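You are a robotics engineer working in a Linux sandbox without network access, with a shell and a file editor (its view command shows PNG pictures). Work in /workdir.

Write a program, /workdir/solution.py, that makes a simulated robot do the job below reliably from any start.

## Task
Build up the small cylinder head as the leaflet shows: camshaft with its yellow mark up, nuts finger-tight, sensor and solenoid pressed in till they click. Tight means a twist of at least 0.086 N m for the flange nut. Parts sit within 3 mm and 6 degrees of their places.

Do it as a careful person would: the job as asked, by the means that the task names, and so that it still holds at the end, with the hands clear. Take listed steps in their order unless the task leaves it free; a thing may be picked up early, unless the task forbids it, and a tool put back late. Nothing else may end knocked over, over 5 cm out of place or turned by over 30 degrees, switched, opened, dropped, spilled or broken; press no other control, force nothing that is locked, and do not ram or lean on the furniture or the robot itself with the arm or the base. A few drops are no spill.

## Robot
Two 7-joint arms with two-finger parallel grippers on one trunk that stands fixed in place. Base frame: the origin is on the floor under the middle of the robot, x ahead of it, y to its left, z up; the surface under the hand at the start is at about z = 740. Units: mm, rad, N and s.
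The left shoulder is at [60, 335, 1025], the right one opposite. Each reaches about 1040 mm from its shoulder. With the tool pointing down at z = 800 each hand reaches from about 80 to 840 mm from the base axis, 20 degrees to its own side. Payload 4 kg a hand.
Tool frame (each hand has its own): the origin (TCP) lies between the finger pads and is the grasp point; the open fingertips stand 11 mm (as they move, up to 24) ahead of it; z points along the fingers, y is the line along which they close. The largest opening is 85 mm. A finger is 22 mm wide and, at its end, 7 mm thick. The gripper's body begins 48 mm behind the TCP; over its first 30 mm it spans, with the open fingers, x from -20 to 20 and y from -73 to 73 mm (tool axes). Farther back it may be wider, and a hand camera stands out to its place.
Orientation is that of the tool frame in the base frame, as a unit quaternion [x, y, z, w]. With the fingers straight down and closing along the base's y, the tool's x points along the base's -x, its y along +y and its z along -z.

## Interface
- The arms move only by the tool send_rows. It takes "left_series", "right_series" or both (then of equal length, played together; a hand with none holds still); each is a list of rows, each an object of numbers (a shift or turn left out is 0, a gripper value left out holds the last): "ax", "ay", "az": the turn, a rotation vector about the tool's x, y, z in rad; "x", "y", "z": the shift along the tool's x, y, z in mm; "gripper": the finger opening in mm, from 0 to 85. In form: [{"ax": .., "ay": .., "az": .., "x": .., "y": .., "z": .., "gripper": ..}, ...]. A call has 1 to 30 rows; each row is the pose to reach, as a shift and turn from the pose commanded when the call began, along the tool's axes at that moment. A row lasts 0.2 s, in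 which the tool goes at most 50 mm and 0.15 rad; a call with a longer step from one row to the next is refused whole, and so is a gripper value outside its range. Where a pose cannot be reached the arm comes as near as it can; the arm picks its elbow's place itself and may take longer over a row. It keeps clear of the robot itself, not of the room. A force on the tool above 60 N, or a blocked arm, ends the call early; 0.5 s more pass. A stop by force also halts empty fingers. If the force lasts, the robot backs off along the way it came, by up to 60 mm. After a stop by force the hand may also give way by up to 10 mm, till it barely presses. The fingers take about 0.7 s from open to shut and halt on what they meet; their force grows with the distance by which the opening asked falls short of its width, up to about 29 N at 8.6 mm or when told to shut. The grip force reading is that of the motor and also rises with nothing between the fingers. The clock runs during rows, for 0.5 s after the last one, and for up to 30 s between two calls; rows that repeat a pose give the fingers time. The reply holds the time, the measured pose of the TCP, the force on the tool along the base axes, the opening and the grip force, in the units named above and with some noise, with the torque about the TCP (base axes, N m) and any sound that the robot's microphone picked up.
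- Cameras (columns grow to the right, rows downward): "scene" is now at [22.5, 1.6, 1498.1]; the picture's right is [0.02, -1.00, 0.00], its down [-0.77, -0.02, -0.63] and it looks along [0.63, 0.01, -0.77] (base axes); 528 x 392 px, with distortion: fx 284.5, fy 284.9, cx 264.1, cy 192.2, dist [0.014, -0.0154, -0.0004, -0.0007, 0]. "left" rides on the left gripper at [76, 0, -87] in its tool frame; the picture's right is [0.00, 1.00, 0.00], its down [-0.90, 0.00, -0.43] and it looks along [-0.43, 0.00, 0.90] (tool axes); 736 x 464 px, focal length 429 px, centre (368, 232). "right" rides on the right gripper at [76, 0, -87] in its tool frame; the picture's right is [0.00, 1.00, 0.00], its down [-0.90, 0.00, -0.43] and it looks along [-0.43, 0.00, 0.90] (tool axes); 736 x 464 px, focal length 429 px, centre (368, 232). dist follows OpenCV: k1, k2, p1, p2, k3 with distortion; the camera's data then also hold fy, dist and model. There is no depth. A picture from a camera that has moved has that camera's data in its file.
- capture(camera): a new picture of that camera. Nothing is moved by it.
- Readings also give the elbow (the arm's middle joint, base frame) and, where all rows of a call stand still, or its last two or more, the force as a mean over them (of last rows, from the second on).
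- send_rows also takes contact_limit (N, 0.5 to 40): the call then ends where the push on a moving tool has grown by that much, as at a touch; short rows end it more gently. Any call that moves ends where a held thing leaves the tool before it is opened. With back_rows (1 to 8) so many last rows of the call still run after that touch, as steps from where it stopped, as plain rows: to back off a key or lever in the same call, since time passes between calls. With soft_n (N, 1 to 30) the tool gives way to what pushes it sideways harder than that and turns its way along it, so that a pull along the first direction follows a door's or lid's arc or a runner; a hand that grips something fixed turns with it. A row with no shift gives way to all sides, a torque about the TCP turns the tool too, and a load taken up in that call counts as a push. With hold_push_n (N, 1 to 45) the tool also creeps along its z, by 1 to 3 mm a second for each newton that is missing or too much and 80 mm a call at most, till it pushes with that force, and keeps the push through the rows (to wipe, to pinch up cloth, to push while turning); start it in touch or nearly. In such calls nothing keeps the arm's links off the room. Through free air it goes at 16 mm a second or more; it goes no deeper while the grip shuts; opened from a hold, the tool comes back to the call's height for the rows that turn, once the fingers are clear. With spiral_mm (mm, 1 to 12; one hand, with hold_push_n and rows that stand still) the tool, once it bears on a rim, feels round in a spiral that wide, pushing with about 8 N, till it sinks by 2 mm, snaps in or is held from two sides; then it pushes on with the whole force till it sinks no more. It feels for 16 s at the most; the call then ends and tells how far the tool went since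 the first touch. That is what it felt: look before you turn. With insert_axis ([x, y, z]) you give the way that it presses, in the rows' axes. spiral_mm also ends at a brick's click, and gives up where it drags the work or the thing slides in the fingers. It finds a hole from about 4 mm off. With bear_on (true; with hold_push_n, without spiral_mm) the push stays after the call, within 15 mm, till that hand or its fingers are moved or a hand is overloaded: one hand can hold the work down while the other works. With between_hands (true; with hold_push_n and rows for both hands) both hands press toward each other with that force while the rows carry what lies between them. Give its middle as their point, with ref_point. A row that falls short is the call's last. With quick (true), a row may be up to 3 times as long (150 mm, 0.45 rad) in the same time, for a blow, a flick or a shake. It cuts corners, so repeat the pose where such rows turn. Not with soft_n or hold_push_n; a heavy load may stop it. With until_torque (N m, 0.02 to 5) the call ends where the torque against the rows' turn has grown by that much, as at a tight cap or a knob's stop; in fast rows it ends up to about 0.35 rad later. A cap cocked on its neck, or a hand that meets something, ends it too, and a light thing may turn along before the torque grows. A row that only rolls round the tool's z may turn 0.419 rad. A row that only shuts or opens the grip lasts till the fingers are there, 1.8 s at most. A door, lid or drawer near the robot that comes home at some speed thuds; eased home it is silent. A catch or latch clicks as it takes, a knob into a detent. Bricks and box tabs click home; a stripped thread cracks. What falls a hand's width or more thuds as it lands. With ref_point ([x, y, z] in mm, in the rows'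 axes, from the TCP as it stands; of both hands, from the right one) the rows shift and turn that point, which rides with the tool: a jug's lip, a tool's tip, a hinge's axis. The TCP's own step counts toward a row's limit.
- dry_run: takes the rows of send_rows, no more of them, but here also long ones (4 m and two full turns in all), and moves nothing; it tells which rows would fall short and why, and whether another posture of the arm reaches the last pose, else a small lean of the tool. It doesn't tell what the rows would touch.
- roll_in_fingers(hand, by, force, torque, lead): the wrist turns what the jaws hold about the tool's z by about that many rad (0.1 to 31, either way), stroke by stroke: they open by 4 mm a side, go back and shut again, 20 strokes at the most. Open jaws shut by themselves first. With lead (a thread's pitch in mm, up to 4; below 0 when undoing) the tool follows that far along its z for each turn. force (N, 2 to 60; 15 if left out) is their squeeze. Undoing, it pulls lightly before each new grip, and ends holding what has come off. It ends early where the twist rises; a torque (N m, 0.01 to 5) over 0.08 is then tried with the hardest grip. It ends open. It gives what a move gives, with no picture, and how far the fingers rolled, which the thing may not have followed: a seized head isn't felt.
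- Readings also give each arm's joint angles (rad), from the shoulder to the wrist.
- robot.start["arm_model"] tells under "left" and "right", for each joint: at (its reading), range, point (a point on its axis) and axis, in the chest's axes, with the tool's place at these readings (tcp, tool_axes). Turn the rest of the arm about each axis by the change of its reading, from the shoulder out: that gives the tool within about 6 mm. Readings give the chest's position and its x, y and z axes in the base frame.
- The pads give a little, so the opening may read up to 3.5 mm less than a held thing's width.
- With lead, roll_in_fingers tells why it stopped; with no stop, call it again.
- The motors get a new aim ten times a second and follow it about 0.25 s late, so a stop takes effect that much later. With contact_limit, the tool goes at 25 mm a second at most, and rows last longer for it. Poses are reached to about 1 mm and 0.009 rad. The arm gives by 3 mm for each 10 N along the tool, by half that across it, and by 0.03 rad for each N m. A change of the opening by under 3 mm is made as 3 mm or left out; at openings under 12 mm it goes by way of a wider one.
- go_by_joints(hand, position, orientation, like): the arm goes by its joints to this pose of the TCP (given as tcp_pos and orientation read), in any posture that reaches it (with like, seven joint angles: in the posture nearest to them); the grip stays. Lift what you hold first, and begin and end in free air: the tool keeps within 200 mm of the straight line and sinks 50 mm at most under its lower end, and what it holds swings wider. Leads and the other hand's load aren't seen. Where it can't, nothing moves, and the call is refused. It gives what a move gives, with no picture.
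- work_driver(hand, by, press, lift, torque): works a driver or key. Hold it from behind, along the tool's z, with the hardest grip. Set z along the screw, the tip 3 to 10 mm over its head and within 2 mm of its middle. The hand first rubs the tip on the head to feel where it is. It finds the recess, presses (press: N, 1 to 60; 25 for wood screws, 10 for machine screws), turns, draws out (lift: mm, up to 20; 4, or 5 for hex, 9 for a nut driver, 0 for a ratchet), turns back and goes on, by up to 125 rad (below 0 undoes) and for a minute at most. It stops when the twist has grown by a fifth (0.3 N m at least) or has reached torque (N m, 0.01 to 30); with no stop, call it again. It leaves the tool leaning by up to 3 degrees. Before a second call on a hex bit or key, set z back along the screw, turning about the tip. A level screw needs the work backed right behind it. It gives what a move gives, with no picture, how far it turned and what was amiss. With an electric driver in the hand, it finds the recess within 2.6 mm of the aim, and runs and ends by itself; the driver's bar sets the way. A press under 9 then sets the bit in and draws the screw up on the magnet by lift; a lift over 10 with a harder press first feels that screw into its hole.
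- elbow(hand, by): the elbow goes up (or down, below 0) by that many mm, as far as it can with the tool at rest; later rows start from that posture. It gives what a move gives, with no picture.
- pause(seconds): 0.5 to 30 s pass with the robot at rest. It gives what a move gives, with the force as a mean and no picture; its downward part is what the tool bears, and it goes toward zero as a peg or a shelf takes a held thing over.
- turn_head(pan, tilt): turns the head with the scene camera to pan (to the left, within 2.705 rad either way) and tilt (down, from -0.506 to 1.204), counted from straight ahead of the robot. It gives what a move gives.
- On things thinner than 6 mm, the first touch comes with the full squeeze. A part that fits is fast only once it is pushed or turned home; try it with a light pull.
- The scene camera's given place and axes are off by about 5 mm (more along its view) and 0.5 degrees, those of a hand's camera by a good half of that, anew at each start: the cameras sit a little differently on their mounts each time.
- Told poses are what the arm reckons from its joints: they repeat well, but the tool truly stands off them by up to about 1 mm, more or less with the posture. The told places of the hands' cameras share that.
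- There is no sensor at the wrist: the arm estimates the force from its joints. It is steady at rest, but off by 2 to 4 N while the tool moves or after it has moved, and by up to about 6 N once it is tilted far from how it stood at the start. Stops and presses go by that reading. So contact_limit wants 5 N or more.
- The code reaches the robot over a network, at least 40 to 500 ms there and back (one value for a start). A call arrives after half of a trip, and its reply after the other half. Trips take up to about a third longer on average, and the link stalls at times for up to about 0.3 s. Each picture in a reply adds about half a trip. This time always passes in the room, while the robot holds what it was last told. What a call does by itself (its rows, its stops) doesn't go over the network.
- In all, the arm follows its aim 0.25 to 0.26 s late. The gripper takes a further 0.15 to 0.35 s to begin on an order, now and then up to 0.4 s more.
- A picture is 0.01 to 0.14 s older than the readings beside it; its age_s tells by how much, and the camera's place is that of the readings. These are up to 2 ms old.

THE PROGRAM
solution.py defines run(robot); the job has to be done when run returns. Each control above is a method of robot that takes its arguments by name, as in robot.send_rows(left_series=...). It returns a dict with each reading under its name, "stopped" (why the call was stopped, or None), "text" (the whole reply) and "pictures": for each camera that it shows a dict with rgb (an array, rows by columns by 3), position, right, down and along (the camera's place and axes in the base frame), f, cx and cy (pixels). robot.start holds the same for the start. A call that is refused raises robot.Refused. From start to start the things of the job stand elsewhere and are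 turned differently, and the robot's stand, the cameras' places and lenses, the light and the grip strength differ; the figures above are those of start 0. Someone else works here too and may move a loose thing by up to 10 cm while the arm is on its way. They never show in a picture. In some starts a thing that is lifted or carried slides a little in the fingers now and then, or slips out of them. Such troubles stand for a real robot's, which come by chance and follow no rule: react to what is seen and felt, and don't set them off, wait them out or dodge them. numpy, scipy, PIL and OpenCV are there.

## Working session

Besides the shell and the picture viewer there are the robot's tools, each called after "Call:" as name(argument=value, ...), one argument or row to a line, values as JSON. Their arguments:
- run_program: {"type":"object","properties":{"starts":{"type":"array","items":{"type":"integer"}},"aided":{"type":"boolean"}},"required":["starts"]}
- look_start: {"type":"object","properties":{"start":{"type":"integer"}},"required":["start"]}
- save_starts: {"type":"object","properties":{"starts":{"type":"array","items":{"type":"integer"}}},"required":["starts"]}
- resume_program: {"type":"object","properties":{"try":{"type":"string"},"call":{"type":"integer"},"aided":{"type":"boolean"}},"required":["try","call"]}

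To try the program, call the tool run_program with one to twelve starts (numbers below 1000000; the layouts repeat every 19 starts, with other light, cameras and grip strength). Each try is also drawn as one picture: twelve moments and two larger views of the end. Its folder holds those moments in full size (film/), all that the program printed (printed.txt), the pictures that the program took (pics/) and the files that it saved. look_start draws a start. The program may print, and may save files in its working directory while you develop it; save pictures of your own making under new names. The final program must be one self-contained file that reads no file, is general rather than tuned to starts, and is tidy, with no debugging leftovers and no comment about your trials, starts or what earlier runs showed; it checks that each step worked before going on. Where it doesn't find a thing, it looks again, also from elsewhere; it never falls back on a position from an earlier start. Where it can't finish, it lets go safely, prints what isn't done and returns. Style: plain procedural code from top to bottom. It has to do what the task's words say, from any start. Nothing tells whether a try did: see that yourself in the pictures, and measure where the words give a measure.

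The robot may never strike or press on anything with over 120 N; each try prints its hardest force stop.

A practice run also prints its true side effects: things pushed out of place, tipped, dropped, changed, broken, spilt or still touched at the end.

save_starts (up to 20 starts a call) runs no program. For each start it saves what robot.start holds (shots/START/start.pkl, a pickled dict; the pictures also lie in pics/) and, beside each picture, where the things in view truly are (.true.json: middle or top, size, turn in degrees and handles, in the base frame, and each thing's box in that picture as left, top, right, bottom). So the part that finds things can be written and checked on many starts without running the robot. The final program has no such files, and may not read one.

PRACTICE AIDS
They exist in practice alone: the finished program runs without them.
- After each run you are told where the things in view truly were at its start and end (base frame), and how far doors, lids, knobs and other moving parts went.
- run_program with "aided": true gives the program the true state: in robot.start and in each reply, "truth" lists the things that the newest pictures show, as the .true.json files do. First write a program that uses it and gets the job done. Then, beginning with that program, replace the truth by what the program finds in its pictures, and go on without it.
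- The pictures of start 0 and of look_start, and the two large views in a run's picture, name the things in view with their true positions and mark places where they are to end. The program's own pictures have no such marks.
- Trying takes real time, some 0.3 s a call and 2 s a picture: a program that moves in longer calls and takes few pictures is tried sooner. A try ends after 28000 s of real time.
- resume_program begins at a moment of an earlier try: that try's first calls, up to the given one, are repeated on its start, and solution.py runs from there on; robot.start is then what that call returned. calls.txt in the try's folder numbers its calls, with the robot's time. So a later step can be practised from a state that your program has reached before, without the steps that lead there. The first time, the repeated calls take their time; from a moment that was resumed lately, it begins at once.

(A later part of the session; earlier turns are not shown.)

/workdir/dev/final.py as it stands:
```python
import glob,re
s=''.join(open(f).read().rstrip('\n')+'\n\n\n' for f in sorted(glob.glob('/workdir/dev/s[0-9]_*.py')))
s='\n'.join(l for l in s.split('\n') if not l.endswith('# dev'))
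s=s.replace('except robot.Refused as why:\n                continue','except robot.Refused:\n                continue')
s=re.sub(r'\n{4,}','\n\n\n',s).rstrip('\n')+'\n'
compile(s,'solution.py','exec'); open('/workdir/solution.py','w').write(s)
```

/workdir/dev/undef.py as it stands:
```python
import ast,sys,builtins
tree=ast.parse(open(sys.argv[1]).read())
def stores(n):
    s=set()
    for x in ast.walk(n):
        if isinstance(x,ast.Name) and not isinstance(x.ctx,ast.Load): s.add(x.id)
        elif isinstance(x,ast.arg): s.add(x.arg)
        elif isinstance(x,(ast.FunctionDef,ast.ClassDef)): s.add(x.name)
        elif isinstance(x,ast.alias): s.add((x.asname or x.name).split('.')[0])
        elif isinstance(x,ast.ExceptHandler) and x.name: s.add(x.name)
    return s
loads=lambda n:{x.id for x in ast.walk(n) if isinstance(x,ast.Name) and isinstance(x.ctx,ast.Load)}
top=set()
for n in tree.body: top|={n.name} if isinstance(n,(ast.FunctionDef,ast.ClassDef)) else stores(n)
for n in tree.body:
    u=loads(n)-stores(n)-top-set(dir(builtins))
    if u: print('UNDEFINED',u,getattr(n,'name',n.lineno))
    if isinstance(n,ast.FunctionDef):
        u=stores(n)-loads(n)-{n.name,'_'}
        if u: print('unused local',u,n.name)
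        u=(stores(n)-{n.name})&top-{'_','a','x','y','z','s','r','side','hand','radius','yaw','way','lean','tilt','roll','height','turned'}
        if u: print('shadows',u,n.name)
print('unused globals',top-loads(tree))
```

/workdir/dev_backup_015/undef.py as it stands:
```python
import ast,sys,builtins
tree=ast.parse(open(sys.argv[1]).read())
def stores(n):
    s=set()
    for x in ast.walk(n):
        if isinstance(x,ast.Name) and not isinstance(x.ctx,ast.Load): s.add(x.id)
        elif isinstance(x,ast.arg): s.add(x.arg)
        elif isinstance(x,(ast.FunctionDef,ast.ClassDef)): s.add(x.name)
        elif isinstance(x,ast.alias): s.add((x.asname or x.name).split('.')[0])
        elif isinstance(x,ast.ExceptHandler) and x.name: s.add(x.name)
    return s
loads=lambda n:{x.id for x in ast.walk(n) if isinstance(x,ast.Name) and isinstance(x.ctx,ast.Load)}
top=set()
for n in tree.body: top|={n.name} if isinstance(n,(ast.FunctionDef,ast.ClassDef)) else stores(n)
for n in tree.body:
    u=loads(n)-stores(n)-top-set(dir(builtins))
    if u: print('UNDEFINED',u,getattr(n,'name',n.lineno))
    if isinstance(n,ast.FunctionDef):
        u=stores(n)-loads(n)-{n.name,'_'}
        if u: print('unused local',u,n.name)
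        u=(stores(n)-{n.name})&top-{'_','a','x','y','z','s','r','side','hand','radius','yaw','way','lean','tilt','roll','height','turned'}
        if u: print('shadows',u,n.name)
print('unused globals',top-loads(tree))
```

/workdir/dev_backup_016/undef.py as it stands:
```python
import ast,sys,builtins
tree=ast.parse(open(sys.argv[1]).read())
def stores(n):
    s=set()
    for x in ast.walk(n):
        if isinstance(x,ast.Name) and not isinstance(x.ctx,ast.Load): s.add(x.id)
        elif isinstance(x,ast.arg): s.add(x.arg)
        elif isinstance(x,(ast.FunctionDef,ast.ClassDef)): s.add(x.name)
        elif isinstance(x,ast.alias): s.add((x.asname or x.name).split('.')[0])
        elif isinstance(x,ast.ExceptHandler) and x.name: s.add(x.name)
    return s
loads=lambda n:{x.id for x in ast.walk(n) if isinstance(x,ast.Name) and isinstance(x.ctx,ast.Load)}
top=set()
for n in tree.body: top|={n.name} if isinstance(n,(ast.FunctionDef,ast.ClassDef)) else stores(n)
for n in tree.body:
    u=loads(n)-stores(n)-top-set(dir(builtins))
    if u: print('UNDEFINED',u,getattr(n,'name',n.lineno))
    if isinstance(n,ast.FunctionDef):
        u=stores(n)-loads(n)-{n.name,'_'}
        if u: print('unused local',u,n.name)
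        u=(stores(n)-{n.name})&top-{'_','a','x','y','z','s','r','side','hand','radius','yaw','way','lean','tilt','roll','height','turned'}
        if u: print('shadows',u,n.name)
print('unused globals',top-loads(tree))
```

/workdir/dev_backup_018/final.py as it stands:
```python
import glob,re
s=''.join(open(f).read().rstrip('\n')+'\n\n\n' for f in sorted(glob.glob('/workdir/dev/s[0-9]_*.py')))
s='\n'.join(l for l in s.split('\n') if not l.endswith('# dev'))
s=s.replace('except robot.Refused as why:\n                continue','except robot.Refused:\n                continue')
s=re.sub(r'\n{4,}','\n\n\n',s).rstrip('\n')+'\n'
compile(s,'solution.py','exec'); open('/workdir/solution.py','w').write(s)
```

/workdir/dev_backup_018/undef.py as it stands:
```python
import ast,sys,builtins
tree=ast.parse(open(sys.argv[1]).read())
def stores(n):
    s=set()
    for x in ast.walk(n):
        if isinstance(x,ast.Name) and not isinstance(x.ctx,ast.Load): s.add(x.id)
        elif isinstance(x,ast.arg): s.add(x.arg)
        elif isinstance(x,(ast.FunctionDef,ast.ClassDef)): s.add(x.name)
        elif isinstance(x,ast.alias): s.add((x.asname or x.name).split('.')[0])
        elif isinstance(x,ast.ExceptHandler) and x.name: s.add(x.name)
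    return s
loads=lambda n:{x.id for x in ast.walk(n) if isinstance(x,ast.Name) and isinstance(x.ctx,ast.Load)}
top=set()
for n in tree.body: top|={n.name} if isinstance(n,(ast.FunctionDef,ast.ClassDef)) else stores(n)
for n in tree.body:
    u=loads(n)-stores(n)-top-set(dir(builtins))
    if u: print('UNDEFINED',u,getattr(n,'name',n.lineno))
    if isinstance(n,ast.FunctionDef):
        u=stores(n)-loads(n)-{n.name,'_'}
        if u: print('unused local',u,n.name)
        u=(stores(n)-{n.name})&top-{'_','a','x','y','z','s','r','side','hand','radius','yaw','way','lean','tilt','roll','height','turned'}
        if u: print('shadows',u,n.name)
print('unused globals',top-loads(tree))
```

```bash
cd /workdir; for x in "158 280.9" "158 427.7" "159 184.0" "162 352.5" "160 1964.3"; do set -- $x; echo "== $1"; grep -B22 "^ *$2 *SPIRAL" runs/020_start$1/log.txt | grep "held\|proud\|pushed\|head <\|settled" | cut -c1-200; done; awk '$1>=235 && $1<=285' runs/020_start161/log.txt | grep -v "shot" | cut -c1-330
```

```text
== 158
 248.1    settled <[-0.43 -0.5 0.63] [0.16 -0 -0]>
 252.1    settled <[-0.25 -0.63 0.33] [0.16 -0 -0]>
 255.9    held <[-0.25 -0.01 -0.11] [0 -0.29 0.14]> 0.67 <[0.01 -0 -0.5] [0 -0.25 0.12]> 0.7
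 264.1    held <[0.08 0.01 -0.1] [-0 0.07 0.04]> 0.65 <[0.11 0.02 -0.16] [-0 0.01 0.03]> 0.65
 264.1    head <[0.03 0.3 0.06] [-0.04 0.02 -0.01]> 0.72
 267.3    settled <[1.14 0.29 0.08] [-0.24 0.11 0.34]>
 267.3    held <[0.07 -0.02 -0.1] [-0 0.05 0.06]> 0.73 <[0.1 -0.03 -0.16] [-0 0.02 0.05]> 0.73
 267.3    head <[-0.09 0.03 0.17] [0.04 0.01 -0.01]> 0.66
 270.7    settled <[0.18 0.29 -0.95] [0.13 0.06 0]>
 273.2    proud tappet 11.45
 280.9    reply right stopped in row 10 (right hand): it sank and bears again, or is held from two sides | the right tool went since the first touch: [-0.8, -1.8, 0.3] p=[483.9 73.3 837.2] F=[0.3 1.9 
 280.9    pushed 10 [-0.7 -1.7 -11] p=[483.9 73.3 837.2] F=[0.3 1.9 1.3] T=[-0.17 0.21 0.11] gap=29.7 gf=37.5 j7=0.353
 280.9    SPIRAL proud tappet 0.45
== 158
 402.7    settled <[0.45 -0.02 0.02] [0.04 0.06 0.1]>
 406.7    settled <[-0.12 0.19 0.42] [0.14 0.16 0.04]>
 410.5    held <[-0.89 -0.06 -0.14] [-0 0.04 0.06]> 0.58 <[-0.21 -0.02 -1.18] [0 -0.04 0.06]> 0.58
 415.5    held <[0.03 -0.06 -0.16] [0 -0.46 0.16]> 0.52 <[0.22 -0.02 -0.47] [0 -0.49 0.13]> 0.55
 415.5    head <[0.18 0.02 -0.07] [-0.02 -0.01 -0]> 0.68
 418.7    settled <[0.29 -0.31 0.26] [0.1 0.18 0.08]>
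 418.7    held <[0.15 0.03 -0.16] [0 0.19 -0]> 0.65 <[0.17 0.04 -0.24] [0 0.09 -0.01]> 0.65
 418.7    head <[-0.02 0.19 0.16] [-0.02 0.01 0]> 0.65
 422.0    settled <[0.4 0.78 0.26] [0.16 -0.11 0.1]>
 424.7    proud tappet 12.25
 427.7    reply right stopped in row 10 (right hand): it sank and bears again, or is held from two sides | the right tool went since the first touch: [-0.7, -0.2, -11.8] p=[471.3 183.7 836] F=[1 0.2 2
 427.7    pushed 10 [-1 -0.5 -12.5] p=[471.3 183.7 836] F=[1 0.2 2.5] T=[0.06 0.21 0.04] gap=29.7 gf=37.0 j7=0.588
 427.7    SPIRAL proud tappet -0.25
== 159
 160.4    settled <[0.3 -0.79 0.12] [0.02 0.24 -0.39]>
 164.2    settled <[-0.12 -0.45 -0.58] [0.02 0.24 -0.39]>
 167.9    held <[-0.07 -0.04 -0.06] [-0 -0.33 -0.07]> 0.7 <[0.04 -0.04 -0.23] [-0 -0.31 -0.06]> 0.71
 175.0    held <[0.11 0.01 -0.11] [-0 -0.46 0]> 0.8 <[0.19 0.01 -0.23] [-0 -0.48 -0.01]> 0.8
 175.0    head <[-0.4 0.46 0.62] [-0.05 -0.03 -0.01]> 0.75
 176.1    settled <[0.18 -0.23 0.19] [0.04 0.09 -0.17]>
 176.1    held <[-0.03 0 -0.01] [-0 -0.27 0.05]> 0.71 <[0.05 -0 -0.11] [-0 -0.19 0.03]> 0.71
 176.1    head <[-0.09 -0.03 0.12] [0.02 0 -0.02]> 0.73
 179.1    settled <[0.13 -0.6 0.3] [0.06 -0.01 -0.48]>
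 181.5    proud tappet 12.2
 184.0    reply left stopped in row 10 (left hand): it sank and bears again, or is held from two sides | the left tool went since the first touch: [-0.1, 0.0, -11.7] p=[619.3 139.6 837.5] F=[-0.6 1.1 
 184.0    pushed 10 [-0.1 0.8 -12.5] p=[619.3 139.6 837.5] F=[-0.6 1.1 1.5] T=[-0.07 -0.22 -0.04] gap=29.9 gf=40.7 j7=1.309
 184.0    SPIRAL proud tappet -0.3
== 162
 319.1    settled <[-0.16 0.82 0.11] [0.16 -0.31 0.52]>
 323.4    settled <[0.14 0.99 0.28] [0.11 0.07 -0.11]>
 327.9    held <[-0.37 -0.03 -0.12] [-0 -0.15 -0.13]> 0.64 <[-0.1 -0.04 -0.81] [-0 -0.09 -0.08]> 0.67
 335.7    held <[0.01 -0.04 0.04] [-0 0.27 -0.01]> 0.67 <[-0.08 -0.05 0.25] [0 0.25 -0.01]> 0.67
 335.7    head <[-0.1 0.56 -0.42] [-0.03 -0.01 0.01]> 0.66
 339.3    settled <[-0.6 -0.22 -0.88] [0.01 -0.24 0.04]>
 339.3    held <[-0.01 0.01 0.04] [-0 0.01 -0.03]> 0.64 <[-0.05 0 0.13] [-0 0.03 -0.03]> 0.64
 339.3    head <[-0.06 0.12 -0.01] [-0.03 0.02 0.02]> 0.65
 343.0    settled <[0.05 0.14 -0.03] [-0 0.33 0.16]>
 345.6    proud tappet 11.63
 352.5    reply right stopped in row 10 (right hand): it sank and bears again, or is held from two sides | the right tool went since the first touch: [-1.0, -0.8, 0.3] p=[580.7 111.9 838.8] F=[0.5 1.2
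 352.5    pushed 10 [-1.2 -1 -10.5] p=[580.7 111.9 838.8] F=[0.5 1.2 0.7] T=[-0.18 0.11 -0.01] gap=29.5 gf=42.8 j7=-0.92
 352.5    SPIRAL proud tappet 1.13
== 160
1922.9    settled <[-0.72 0.67 -0.23] [0.07 0.06 0.27]>
1927.2    settled <[0.36 -0.48 0.02] [-0.05 -0.43 0.12]>
1930.8    held <[-0.28 -0.06 -0.02] [-0 -0.09 0]> 0.63 <[-0.39 -0.06 -0.32] [-0.01 -0.23 0]> 0.63
1938.2    held <[0.25 0.01 0.01] [0 -0.48 -0.02]> 0.67 <[-0.02 0.01 0.12] [0 -0.28 -0.02]> 0.67
1938.2    head <[-0.81 -0.58 1.29] [0.19 -0.04 -0.01]> 0.65
1941.8    settled <[0.44 0.88 -0.38] [-0.07 -0.07 0.07]>
1941.8    held <[0.08 0.01 -0.02] [-0 0.06 0.06]> 0.66 <[-0.03 0.01 0.02] [-0 0.13 0.06]> 0.66
1941.8    head <[0.17 0.52 -0.01] [-0.06 -0.01 -0.02]> 0.53
1943.4    settled <[0.24 0.28 0.09] [-0.15 0.01 0.08]>
1946.1    proud solenoid 19.28
1964.3    pushed 10 [-1.2 -0.2 -18.2] p=[664.2 47.5 856.2] F=[-1.8 -3.3 8] T=[0.19 -0.08 -0.29] gap=24.0 gf=33.7 j7=-2.628
1964.3    SPIRAL proud solenoid 1.08
 250.6    hover [0.14 -1.06 0.3] <[0.12 -1.06 0.3] [-0 -0.02 -0.02]> 0.6
 252.3    settled <[0.12 0.25 -0.09] [-0.12 -0.09 0.17]>
 254.6    felt <[0.54 0.21 0.71] [-0.12 -0.09 0.17]> p=[803 -1.7 764.6] F=[0.7 2.5 -0.7] T=[-0.22 0.17 -0.38] gap=44.4 gf=0.0 j7=2.625
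 256.9    settled <[-0.24 0.13 0.79] [-0.51 0.1 -0.1]>
 258.9    shut p=[802.8 -1.3 764] F=[0.6 0.9 0.1] T=[0.03 0.25 -0.23] gap=29.6 gf=36.2 j7=2.616
 261.4    bring over 0.13 44
 261.4    dry left hand would fall short: row 22, 23, 24, 25, 26 (row 22: the arm would meet the robot's body; short by 10.0 mm and 0.017 rad; another posture of the arm reaches the last pose) -0.45
 261.4    dry left hand would fall short: row 11, 12, 13, 14, 15, 16, 17, 18, 19, 20, 21, 22, 23, 24, 25, 26, 27, 28 (row 11: joint 6 at its end (1 is at the shoulder); short by 28.0 mm and 0.157 rad; another posture of the arm reaches the last pose) 2.89
 261.4    dry left hand would fall short: row 22, 23, 24, 25, 26 (row 22: the arm would meet the robot's body; short by 15.0 mm and 0.035 rad; another posture of the arm reaches the last pose) -0.45
 261.4    dry left hand would fall short: row 11, 12, 13, 14, 15, 16, 17, 18, 19, 20, 21, 22, 23, 24, 25, 26, 27, 28 (row 11: joint 6 at its end (1 is at the shoulder); short by 18.0 mm and 0.122 rad; another posture of the arm reaches the last pose) 2.89
 261.4    HIGH CARRY
 265.8    refused True 0 it found no way there; nothing moved
 265.8    refused True 110 it found no way there; nothing moved
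 265.8    refused True 200 it found no way there; nothing moved
 265.8    refused False 0 it found no way there; nothing moved
 279.8    felt <[0.86 -0.32 -0.88] [0 0 0]> p=[459.5 49.7 763.5] F=[0.9 0.5 2] T=[0.04 0.08 -0.11] gap=29.6 gf=36.0 j7=-0.061
 283.2 MISLAID tappet [469.69 50.54 751.79]
```

```bash
cd /workdir/dev; cp -r /workdir/dev /workdir/dev_backup_020; python3 final.py; python3 undef.py ../solution.py; wc -l ../solution.py; awk 'length>120' ../solution.py | wc -l; grep -n -i "dev\b\|dev_\|truth\|open(\|pickle\|trial\|debug\|TODO" ../solution.py; grep -n "print(" ../solution.py; sed -n '/^# -* finding/,/^# -* moving the arms/p' ../solution.py
```

```text
unused local {'covered'} cover
unused globals {'run'}
2064 ../solution.py
0
1718:            print("A %s has slipped out of the fingers." % arm["held"]["kind"])
2056:        print("The cylinder head is built up.")
2058:        print("Stopped: %s. Not done: %s." % (why, ", ".join(left_to_do(SEATS)) or "the last check"))
2064:            print("The %s hand could not be taken clear: %s" % (hand, why))
# ---------------------------------------------------------------- finding the things

COUNTS = {"head": 1, "leaflet": 1, "stand": 1, "camshaft": 1, "solenoid": 1, "sensor": 1,
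          "cap": 2, "tappet": 4, "nut": 4}
BY_SIZE = (("head",), ("leaflet",), ("stand",), ("camshaft",), ("solenoid", "sensor", "cap"), ("tappet",), ("nut",))
ON_REST = shift(z=45) @ turn(y=pi / 2) @ turn(z=pi)


def outline(length, width, corner, z, offset):
    """Points round a rounded rectangle, offset outwards."""
    points = rectangle(-length / 2, length / 2, -width / 2, width / 2, z, (length + width) / 14)[:, :3]
    core = np.clip(points, [corner - length / 2, corner - width / 2, z], [length / 2 - corner, width / 2 - corner, z])
    return core + (points - core) / norm(points - core, axis=1, keepdims=True) * (corner + offset)


def lying(kind, pose, length, width, corner, z, turns):
    """One way for a thing to lie: its pose, and the patch that it then covers as seen from above."""
    margin = 2 + width / 16
    return {"kind": kind, "pose": pose, "z": z, "length": length, "width": width, "turns": turns,
            "yaws": [0.0] if length == width else np.arange(0, pi, pi / np.ceil(pi * length / 3 / margin)),
            "inside": np.vstack([outline(length, width, corner, z, -margin),
                                 outline(length - width / 2, width / 2, corner / 2, z, -margin / 2)]),
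            "outside": outline(length, width, corner, z, 1 + margin)}


def lying_plug(kind):
    length = PLUG_LENGTH[kind]
    pose = shift(26 - length / 2, 0, 12.42) @ turn(y=pi / 2 + 1.1 / (length - 38)) @ shift(z=-26)
    return lying(kind, pose, length, 22, 11, 12, (0, pi))


def leaning_leaflet():
    def along_edges(margin):
        side = 210 + margin
        points = chain([(-side, 130, 0), (-side, -margin, 0), (side, -margin, 0), (side, 130, 0)], 22)
        return np.stack([points[:, 0], points[:, 1] - 40, 1.08 * np.maximum(points[:, 1], 0)], 1)
    return {"kind": "leaflet", "pose": shift(y=-40), "z": 43, "length": 200, "width": 150, "turns": (0,),
            "yaws": np.arange(-0.85, 0.85, 0.07) - pi / 2, "inside": along_edges(-14), "outside": along_edges(14)}


WAYS = [lying("head", np.eye(4), 224, 132, 16, 63, (0, pi)), leaning_leaflet(),
        lying("stand", np.eye(4), 120, 50, 8, 6, (0,)), lying("camshaft", ON_REST, 170, 70, 10, 8, (0, pi)),
        lying_plug("solenoid"), lying_plug("sensor"), lying("cap", turn(z=pi / 2), 66, 18, 9, 19, (0,)),
        lying("tappet", np.eye(4), 30, 30, 15, 24, (0,)), lying("nut", np.eye(4), 17, 17, 8.5, 8, (0,))]


def usual_way(kind):
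    return next(way["pose"] for way in WAYS if way["kind"] == kind)


def tints(shot):
    """Maps of what is not the red table, and of how blue, yellow and light it is beside the table."""
    if "thing" not in shot:
        red, green, blue = np.log(shot["colours"] + 12).transpose(2, 0, 1)
        redness = red - 2 * green + blue
        table = redness > min(0.12, np.percentile(redness, 95))
        level = max(0.2, np.median(redness[table]))
        shot["yellow"], shot["light"] = (m - np.median(m[table]) for m in (green - blue, green))
        shot["blue"] = np.clip((blue - red - np.median((blue - red)[table]) - 0.5) / 0.15, 0, 1)
        shot["thing"] = np.clip((0.62 - redness / level) / 0.35, 0, 1) * (1 - shot["blue"])
        bare = cv2.morphologyEx(np.uint8(redness > 0.5 * level), cv2.MORPH_OPEN, np.ones((9, 9), np.uint8))
        _, labels, sizes, _ = cv2.connectedComponentsWithStats(bare)
        shot["bare"] = bare * (sizes[labels, cv2.CC_STAT_AREA] > 4000)
        shot["table"] = np.zeros_like(bare)
        if shot["bare"].any():
            cv2.fillConvexPoly(shot["table"], cv2.convexHull(cv2.findNonZero(np.uint8(shot["bare"]))), 1)
    return shot


def shown_at(shot, points, covered):
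    pixels = project(shot, points)
    rows, columns = covered.shape
    return pixels, (pixels > 0).all(-1) & (pixels < [columns, rows]).all(-1) & (sample(covered, pixels) == 0)


def patches(way, shot, covered):
    """Where the picture shows a patch like this one, as poses on the table, the likeliest first."""
    strength = tints(shot)["blue" if way["kind"] == "stand" else "thing"]
    scale = shot["f"] / (camera_of(shot)[2, 3] - TABLE - way["z"])
    stride = max(2, int(scale * (1 + way["width"] / 16)))
    around = cv2.blur(strength, (1 + int(0.9 * way["width"] * scale),) * 2)
    wider = cv2.blur(strength, (1 + int(2.2 * way["width"] * scale),) * 2)
    rows, columns = np.nonzero(((around > 0.45) & (wider < 0.9) & (shot["table"] > covered))[::stride, ::stride])
    if not len(rows):
        return []
    places = on_level(shot, np.stack([columns, rows], 1) * stride, TABLE + way["z"]) - [0, 0, way["z"]]
    contrasts = []
    for yaw in way["yaws"]:
        means = []
        for points in (way["inside"], way["outside"]):
            pixels, shown = shown_at(shot, places[:, None] + apply(turn(z=yaw), points), covered)
            means.append((sample(strength, pixels) * shown).sum(1) / np.maximum(shown.sum(1), 1))
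            means[0] = means[0] * (shown.mean(1) > 0.6)
        contrasts.append(means[0] - means[1])
    contrast, yaws, found = np.max(contrasts, 0), np.array(way["yaws"])[np.argmax(contrasts, 0)], []
    while contrast.max() > (0.45 if way["length"] == way["width"] else 0.6) and len(found) < COUNTS[way["kind"]] + 2:
        k = contrast.argmax()
        found.append((shift(*places[k]) @ turn(z=yaws[k]), contrast[k]))
        contrast[norm(places - places[k], axis=1) < way["width"]] = 0
    return found


def floor_at(point):
    """How high a part lies here: on the table, or on the plate of the stand or the rest."""
    for thing in of_kind("stand") + of_kind("rest"):
        plate = SHAPES[thing["kind"]]["solids"][0]
        if (np.abs(apply(inv(thing["pose"]), point)) < plate["half"])[:2].all():
            return 2 * plate["half"][2]
    return 0.0


def measure(kind, pose, shot, others, span):
    """Fits a loose thing to the picture, searching by span mm. Gives its pose and how well it fits."""
    form = SHAPES[kind]
    middle = shift(*apply(pose, form["middle"]))
    yaws = 0.03 * np.arange(-3, 4) if kind in ("head", "camshaft", "rest") else (0,)
    pose = best(slide(form, middle @ turn(z=a) @ inv(middle) @ pose, shot, span, others) for a in yaws)[0]
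    tilt = 0.03 if kind in PLUG_LENGTH else 0.003
    turns = (-0.35, 0, 0.35) if kind == "nut" else (0,)
    return best(fit(form, pose @ turn(z=a), [shot], (4, 4, 0.7, tilt, tilt, 0.15), others) for a in turns)


def streaks(pose, shots):
    """How uneven a tappet's top end looks: the closed end is an even mirror (under 1), the open one is not."""
    face = {**SHAPES["tappet"], "edges": np.vstack([ring(24, radius) for radius in (3, 6, 9)]), "outlined": []}
    for shot in sorted(shots, key=lambda shot: angle_between(camera_of(shot)[:3, 3] - pose[:3, 3], pose[:3, 2])):
        points = apply(pose, visible_edges(face, pose, shot, of_kind("head"))[:, :3])
        if len(points) > len(face["edges"]) / 2:
            slopes, colours = (sample(shot[name], project(shot, points)) for name in ("slopes", "colours"))
            return np.median(norm(slopes[..., 1], axis=1) / (colours[:, 1] + 12)) / 0.038
    return 1.0


def yellowness(points, shot):
    return sample(tints(shot)["yellow"], project(shot, points)).mean()


def looks_like(kind, pose, shot):
    """Tells apart what the edges don't: the two plugs, and the ends of a tappet."""
    if kind in PLUG_LENGTH or kind == "cap":
        points = apply(pose, line([0, -12, 20], [0, 12, 20])[:, :3] if kind == "cap" else ring(35, 6)[:, :3])
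        dark = sample(tints(shot)["light"], project(shot, points)).mean() < 0.15
        return (yellowness(points, shot) > 0.05) == (kind == "solenoid") and (dark or kind != "sensor")
    return kind != "tappet" or streaks(pose, [shot]) < 1


def centre_of(thing):
    return apply(thing["pose"], SHAPES[thing["kind"]]["middle"])


def cover(covered, shot, thing):
    """Marks the thing's pixels as explained, but for plates on which other parts may lie."""
    solids = SHAPES[thing["kind"]]["solids"][thing["kind"] in ("stand", "rest"):]
    covered |= cv2.dilate(silhouette(shot, solids, thing["pose"]), None)


def guesses(way, shot, covered):
    """The things that may lie in this way where the picture is not yet explained."""
    kind, found = way["kind"], []
    for place, contrast in patches(way, shot, covered):
        if not sample(covered, project(shot, place[:3, 3] + [0, 0, way["z"]])):
            place = shift(z=floor_at(place[:3, 3]) * (way["width"] < 40)) @ place
            others, span = of_kind("head") + of_kind("leaflet"), 3 + way["length"] / 14
            pose, score = best(measure(kind, place @ turn(z=a) @ way["pose"], shot, others, span) for a in way["turns"])
            if score * contrast > (0.3 if way["length"] == way["width"] else 0.22) and looks_like(kind, pose, shot):
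                found.append(new_thing(kind, pose, score * contrast))
    return found


def detect(shot, kinds, covered):
    """Notes the things of these kinds that the picture shows: large ones first, and of like size the clearest."""
    for group in BY_SIZE:
        ways, room = [way for way in WAYS if way["kind"] in group and way["kind"] in kinds], dict(COUNTS)
        found = [thing for way in ways for thing in guesses(way, shot, covered)]
        for thing in sorted(found, key=lambda thing: -thing["score"]):
            if room[thing["kind"]] and not sample(covered, project(shot, centre_of(thing))):
                room[thing["kind"]] -= 1
                forget(of_kind({"stand": "stand", "camshaft": "rest"}.get(thing["kind"])))
                THINGS.append(thing)
                cover(covered, shot, thing)
                if thing["kind"] == "camshaft":
                    THINGS.append(new_thing("rest", thing["pose"] @ inv(ON_REST), thing["score"]))
                    covered |= silhouette(shot, SHAPES["rest"]["solids"], THINGS[-1]["pose"])


def in_view(thing, shot):
    return shown_at(shot, apply(thing["pose"], SHAPES[thing["kind"]]["corners"]), shot["covered"])[1].mean() > 0.9


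def note_things(shot, kinds):
    """Brings the list of things up to date with a picture from above."""
    stale = [thing for kind in kinds for thing in loose(kind) if not thing["fallen"] and in_view(thing, shot)]
    forget(stale)
    covered = shot["covered"].copy()
    for thing in placed():
        cover(covered, shot, thing)
    detect(shot, kinds, covered)
    for thing in stale:
        kind, pose = thing["kind"], thing["pose"]
        if not sample(covered, project(shot, centre_of(thing))) and len(of_kind(kind)) < COUNTS[kind]:
            if measure(kind, pose, shot, placed(), 3)[1] > 0.45:
                THINGS.append(thing)
    pixels, shown = shown_at(shot, TABLE_GRID, shot["covered"])
    BARE[shown] = sample(tints(shot)["bare"], pixels[shown]) > 0


def strays(shot, kind):
    """Places on the table where something of about this part's size shows that no known thing explains."""
    covered = shot["covered"].copy()
    for thing in placed():
        covered |= silhouette(shot, SHAPES[thing["kind"]]["solids"][thing["kind"] == "stand":], thing["pose"])
    odd = (tints(shot)["thing"] > 0.5) & (cv2.erode(np.uint8(shot["table"] > covered), np.ones((7, 7), np.uint8)) > 0)
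    length, places = SHAPES[kind]["length"], []
    odd = cv2.morphologyEx(cv2.morphologyEx(np.uint8(odd), cv2.MORPH_CLOSE, None), cv2.MORPH_OPEN, None)
    for blob in cv2.findContours(odd, cv2.RETR_EXTERNAL, cv2.CHAIN_APPROX_SIMPLE)[0]:
        middle, size, _ = cv2.minAreaRect(np.float32(on_level(shot, blob[:, 0], TABLE + 12)[:, :2]))
        if 0.3 * length < max(size) < 1.5 * length + 10 and min(size) > 4:
            places.append((abs(max(size) - length), np.array([*middle, TABLE + 12])))
    return [place for _, place in sorted(places, key=lambda p: p[0])]


# ---------------------------------------------------------------- finding a part that lies anyhow

def new_edges(shot):
    """For each of twelve directions, how clearly each pixel shows an edge that no known thing explains."""
    if "new edges" not in shot:
        strengths = norm(shot["slopes"], axis=2)
        slopes = np.take_along_axis(shot["slopes"], strengths.argmax(2)[..., None, None], 3)[..., 0]
        askew = np.arctan2(slopes[..., 1], slopes[..., 0]) - np.arange(12)[:, None, None] * pi / 12
        maps = np.clip(strengths.max(2) / 10 - 0.15, 0, 1) * np.maximum(np.cos(2 * askew), 0) ** 3
        maps = np.float32(maps * (1 - shot["covered"]))
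        for thing in placed():
            edges = visible_edges(SHAPES[thing["kind"]], thing["pose"], shot, placed(thing))
            _, pixels, normals = in_picture(edges, thing["pose"], shot)
            for pixel, normal, direction in zip(pixels, normals, direction_of(normals)):
                ends = [np.round(pixel + side * normal[::-1] * [-1, 1]).astype(int).tolist() for side in (-3, 3)]
                for near in range(direction - 2, direction + 3):
                    cv2.line(maps[near % 12], *ends, 0, 3)
        shot["new edges"] = maps
    return shot["new edges"]


def direction_of(normals):
    return np.round(np.arctan2(normals[:, 1], normals[:, 0]) * 12 / pi).astype(int) % 12


def edge_answers(maps, edges, pose, offsets, shot):
    """How well the maps bear these edges out, for the pose shifted by each of the offsets."""
    points, _, normals = in_picture(edges, pose, shot)
    x, y, depth = np.float32(offsets @ camera_of(shot)[:3, :3]).T[:, :, None] + np.float32(points).T[:, None]
    scale, (rows, columns) = np.float32(shot["f"]) / depth, maps.shape[1:]
    column, row = (np.clip(v * scale + np.float32(c + 0.5), 0, n - 1).astype(np.int32)
                   for v, c, n in zip((x, y), shot["centre"], (columns, rows)))
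    return maps.ravel()[row * columns + column + np.int32(direction_of(normals) * rows * columns)].mean(1)


def attitudes(kind):
    """All the ways in which such a part may be turned, in steps that move its ends by a few mm."""
    step = {"nut": 0.4, "tappet": 0.26, "cap": 0.17, "camshaft": 0.045}.get(kind, 0.16)
    lowest = {"cap": 0.7, "camshaft": 1.3}.get(kind, 0)
    highest = pi / 2 if kind in ("tappet", "cap") else pi - lowest
    axes = [turn(z=yaw) @ turn(y=tilt)
            for tilt in np.linspace(lowest, highest, 1 + 2 * round((highest - lowest) / step / 2))
            for yaw in np.linspace(0, 2 * pi, 1 + int(2 * pi * np.sin(tilt) / step), endpoint=False)]
    rolls = {"cap": [turn(z=a) @ turn(x=pi / 2) for a in np.arange(12) * pi / 6],
             "nut": [turn(z=a) for a in np.arange(3) * pi / 9]}
    return [axis @ roll for axis in axes for roll in rolls.get(kind, [np.eye(4)])]


def places_near(point, radius, form):
    """Where the middle of such a shape may lie near the point: on the table, in the head or on top of things."""
    half = form["corners"].max(0) - form["middle"]
    steps = np.arange(-radius, radius + 1, 3.0)
    places = shifts(steps + point[0], steps + point[1], np.arange(half.min(), 145, 3.0) + TABLE)[:, :3, 3]
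    heights = height_map(placed())
    floor = cv2.morphologyEx(np.minimum(heights, TUB_FLOOR), cv2.MORPH_OPEN, np.ones((55, 55), np.uint8))
    top = cv2.dilate(heights, np.ones((int(2 * half.max()),) * 2, np.uint8))
    low, high = (TABLE + sample(m, places[:, :2] - MAP_CORNER) for m in (floor, top))
    return places[(norm(places[:, :2] - point[:2], axis=1) <= radius) & (places[:, 2] > low + half.min() - 2)
                  & (places[:, 2] < high + min(half.max(), 1.3 * half.min()) + 2)]


def borne_out(form, pose, shots):
    """Fits the shape; gives its pose and how well the pictures show it, by edges that nothing else explains."""
    pose, score = fit(form, pose, shots, (3, 3, 3, 0.2, 0.2, 0.2), placed(), reaches=(5, 4, 3, 2, 2))
    fresh, count, whole = 0.0, 0, 0
    for shot in shots:
        edges = visible_edges(form, pose, shot, placed())
        if len(edges):
            fresh += len(edges) * edge_answers(new_edges(shot), edges, pose, np.zeros((1, 3)), shot)[0]
        count, whole = count + len(edges), whole + len(visible_edges(form, pose, shot))
    return pose, np.sqrt(score * fresh / max(count, 0.55 * whole, 1))


def hunt(kind, shots, point, radius):
    """Tries every pose near the point on pictures from several sides; gives the best one and how well it fits."""
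    form = SHAPES[kind]
    places = places_near(point, radius, form)
    middle, tries = places.mean(0), []
    spread = [np.stack([cv2.blur(cv2.dilate(m, None), (3, 3)) for m in new_edges(shot)]) for shot in shots]
    for attitude in attitudes(kind):
        pose, answers = shift(*middle) @ attitude @ shift(*-form["middle"]), np.zeros(len(places))
        for shot, maps in zip(shots, spread):
            edges = visible_edges(form, pose, shot)
            if len(edges):
                answers += edge_answers(maps, edges[::1 + len(edges) // 60], pose, places - middle, shot)
        tries.append((answers.max(), shift(*(places[answers.argmax()] - middle)) @ pose))
    pose, score = best(borne_out(form, pose, shots) for _, pose in sorted(tries, key=lambda t: -t[0])[:32])
    return brought_to_rest(kind, right_way_round(kind, pose, shots)), score


def mark_roll(shot, pose):
    """By how much the yellow mark stands turned about the camshaft, or None where it doesn't show."""
    angles = np.arange(-pi, pi, 0.005)
    outwards = np.stack([np.cos(angles), np.sin(angles), 0 * angles], 1)
    points = apply(pose, 21 * outwards + np.multiply.outer([-126, -124, -122], [0, 0, 1])[:, None])
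    towards = camera_of(shot)[:3, 3] - points[1]
    pixels, shown = shown_at(shot, points, shot["covered"])
    shown = shown.all(0) & ((towards * (outwards @ pose[:3, :3].T)).sum(1) > 0.3 * norm(towards, axis=1))
    if shown.sum() < 300:
        return None
    yellow = cv2.remap(tints(shot)["yellow"], np.float32(pixels[:, shown]), None, cv2.INTER_LINEAR).mean(0)
    plain, full = np.median(yellow), np.sort(yellow)[-25]
    weights = np.clip(2 * (yellow - plain) / max(full - plain, 0.01) - 0.5, 0, 1)
    return heading(weights @ outwards[shown]) if full > plain + 0.15 else None


def right_way_round(kind, pose, shots):
    """Settles what the edges leave open: which end of a tappet is closed, and where the camshaft's mark is."""
    if kind == "tappet":
        return min((pose, pose @ shift(z=24) @ turn(x=pi)), key=lambda option: streaks(option, shots))
    if kind == "camshaft":
        rolls = [roll for roll in (mark_roll(shot, pose) for shot in shots) if roll is not None]
        return pose @ turn(z=heading([np.cos(rolls).sum(), np.sin(rolls).sum()]))
    return pose


def brought_to_rest(kind, pose):
    """Sets a part that stands about upright quite upright, and one that about touches a floor onto it."""
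    form = SHAPES[kind]
    if abs(pose[2, 2]) > 0.997:
        middle = shift(*apply(pose, form["middle"]))
        pose = middle @ turn(*cross(pose[:3, 2] * np.sign(pose[2, 2]), [0, 0, 1])) @ inv(middle) @ pose
    lowest = apply(pose, form["points"])[:, 2].min() - TABLE
    above = min((lowest - floor for floor in (floor_at(pose[:3, 3]), TUB_FLOOR)), key=abs)
    return shift(z=-above) @ pose if -5 < above < 1.5 else pose


# ---------------------------------------------------------------- moving the arms
```

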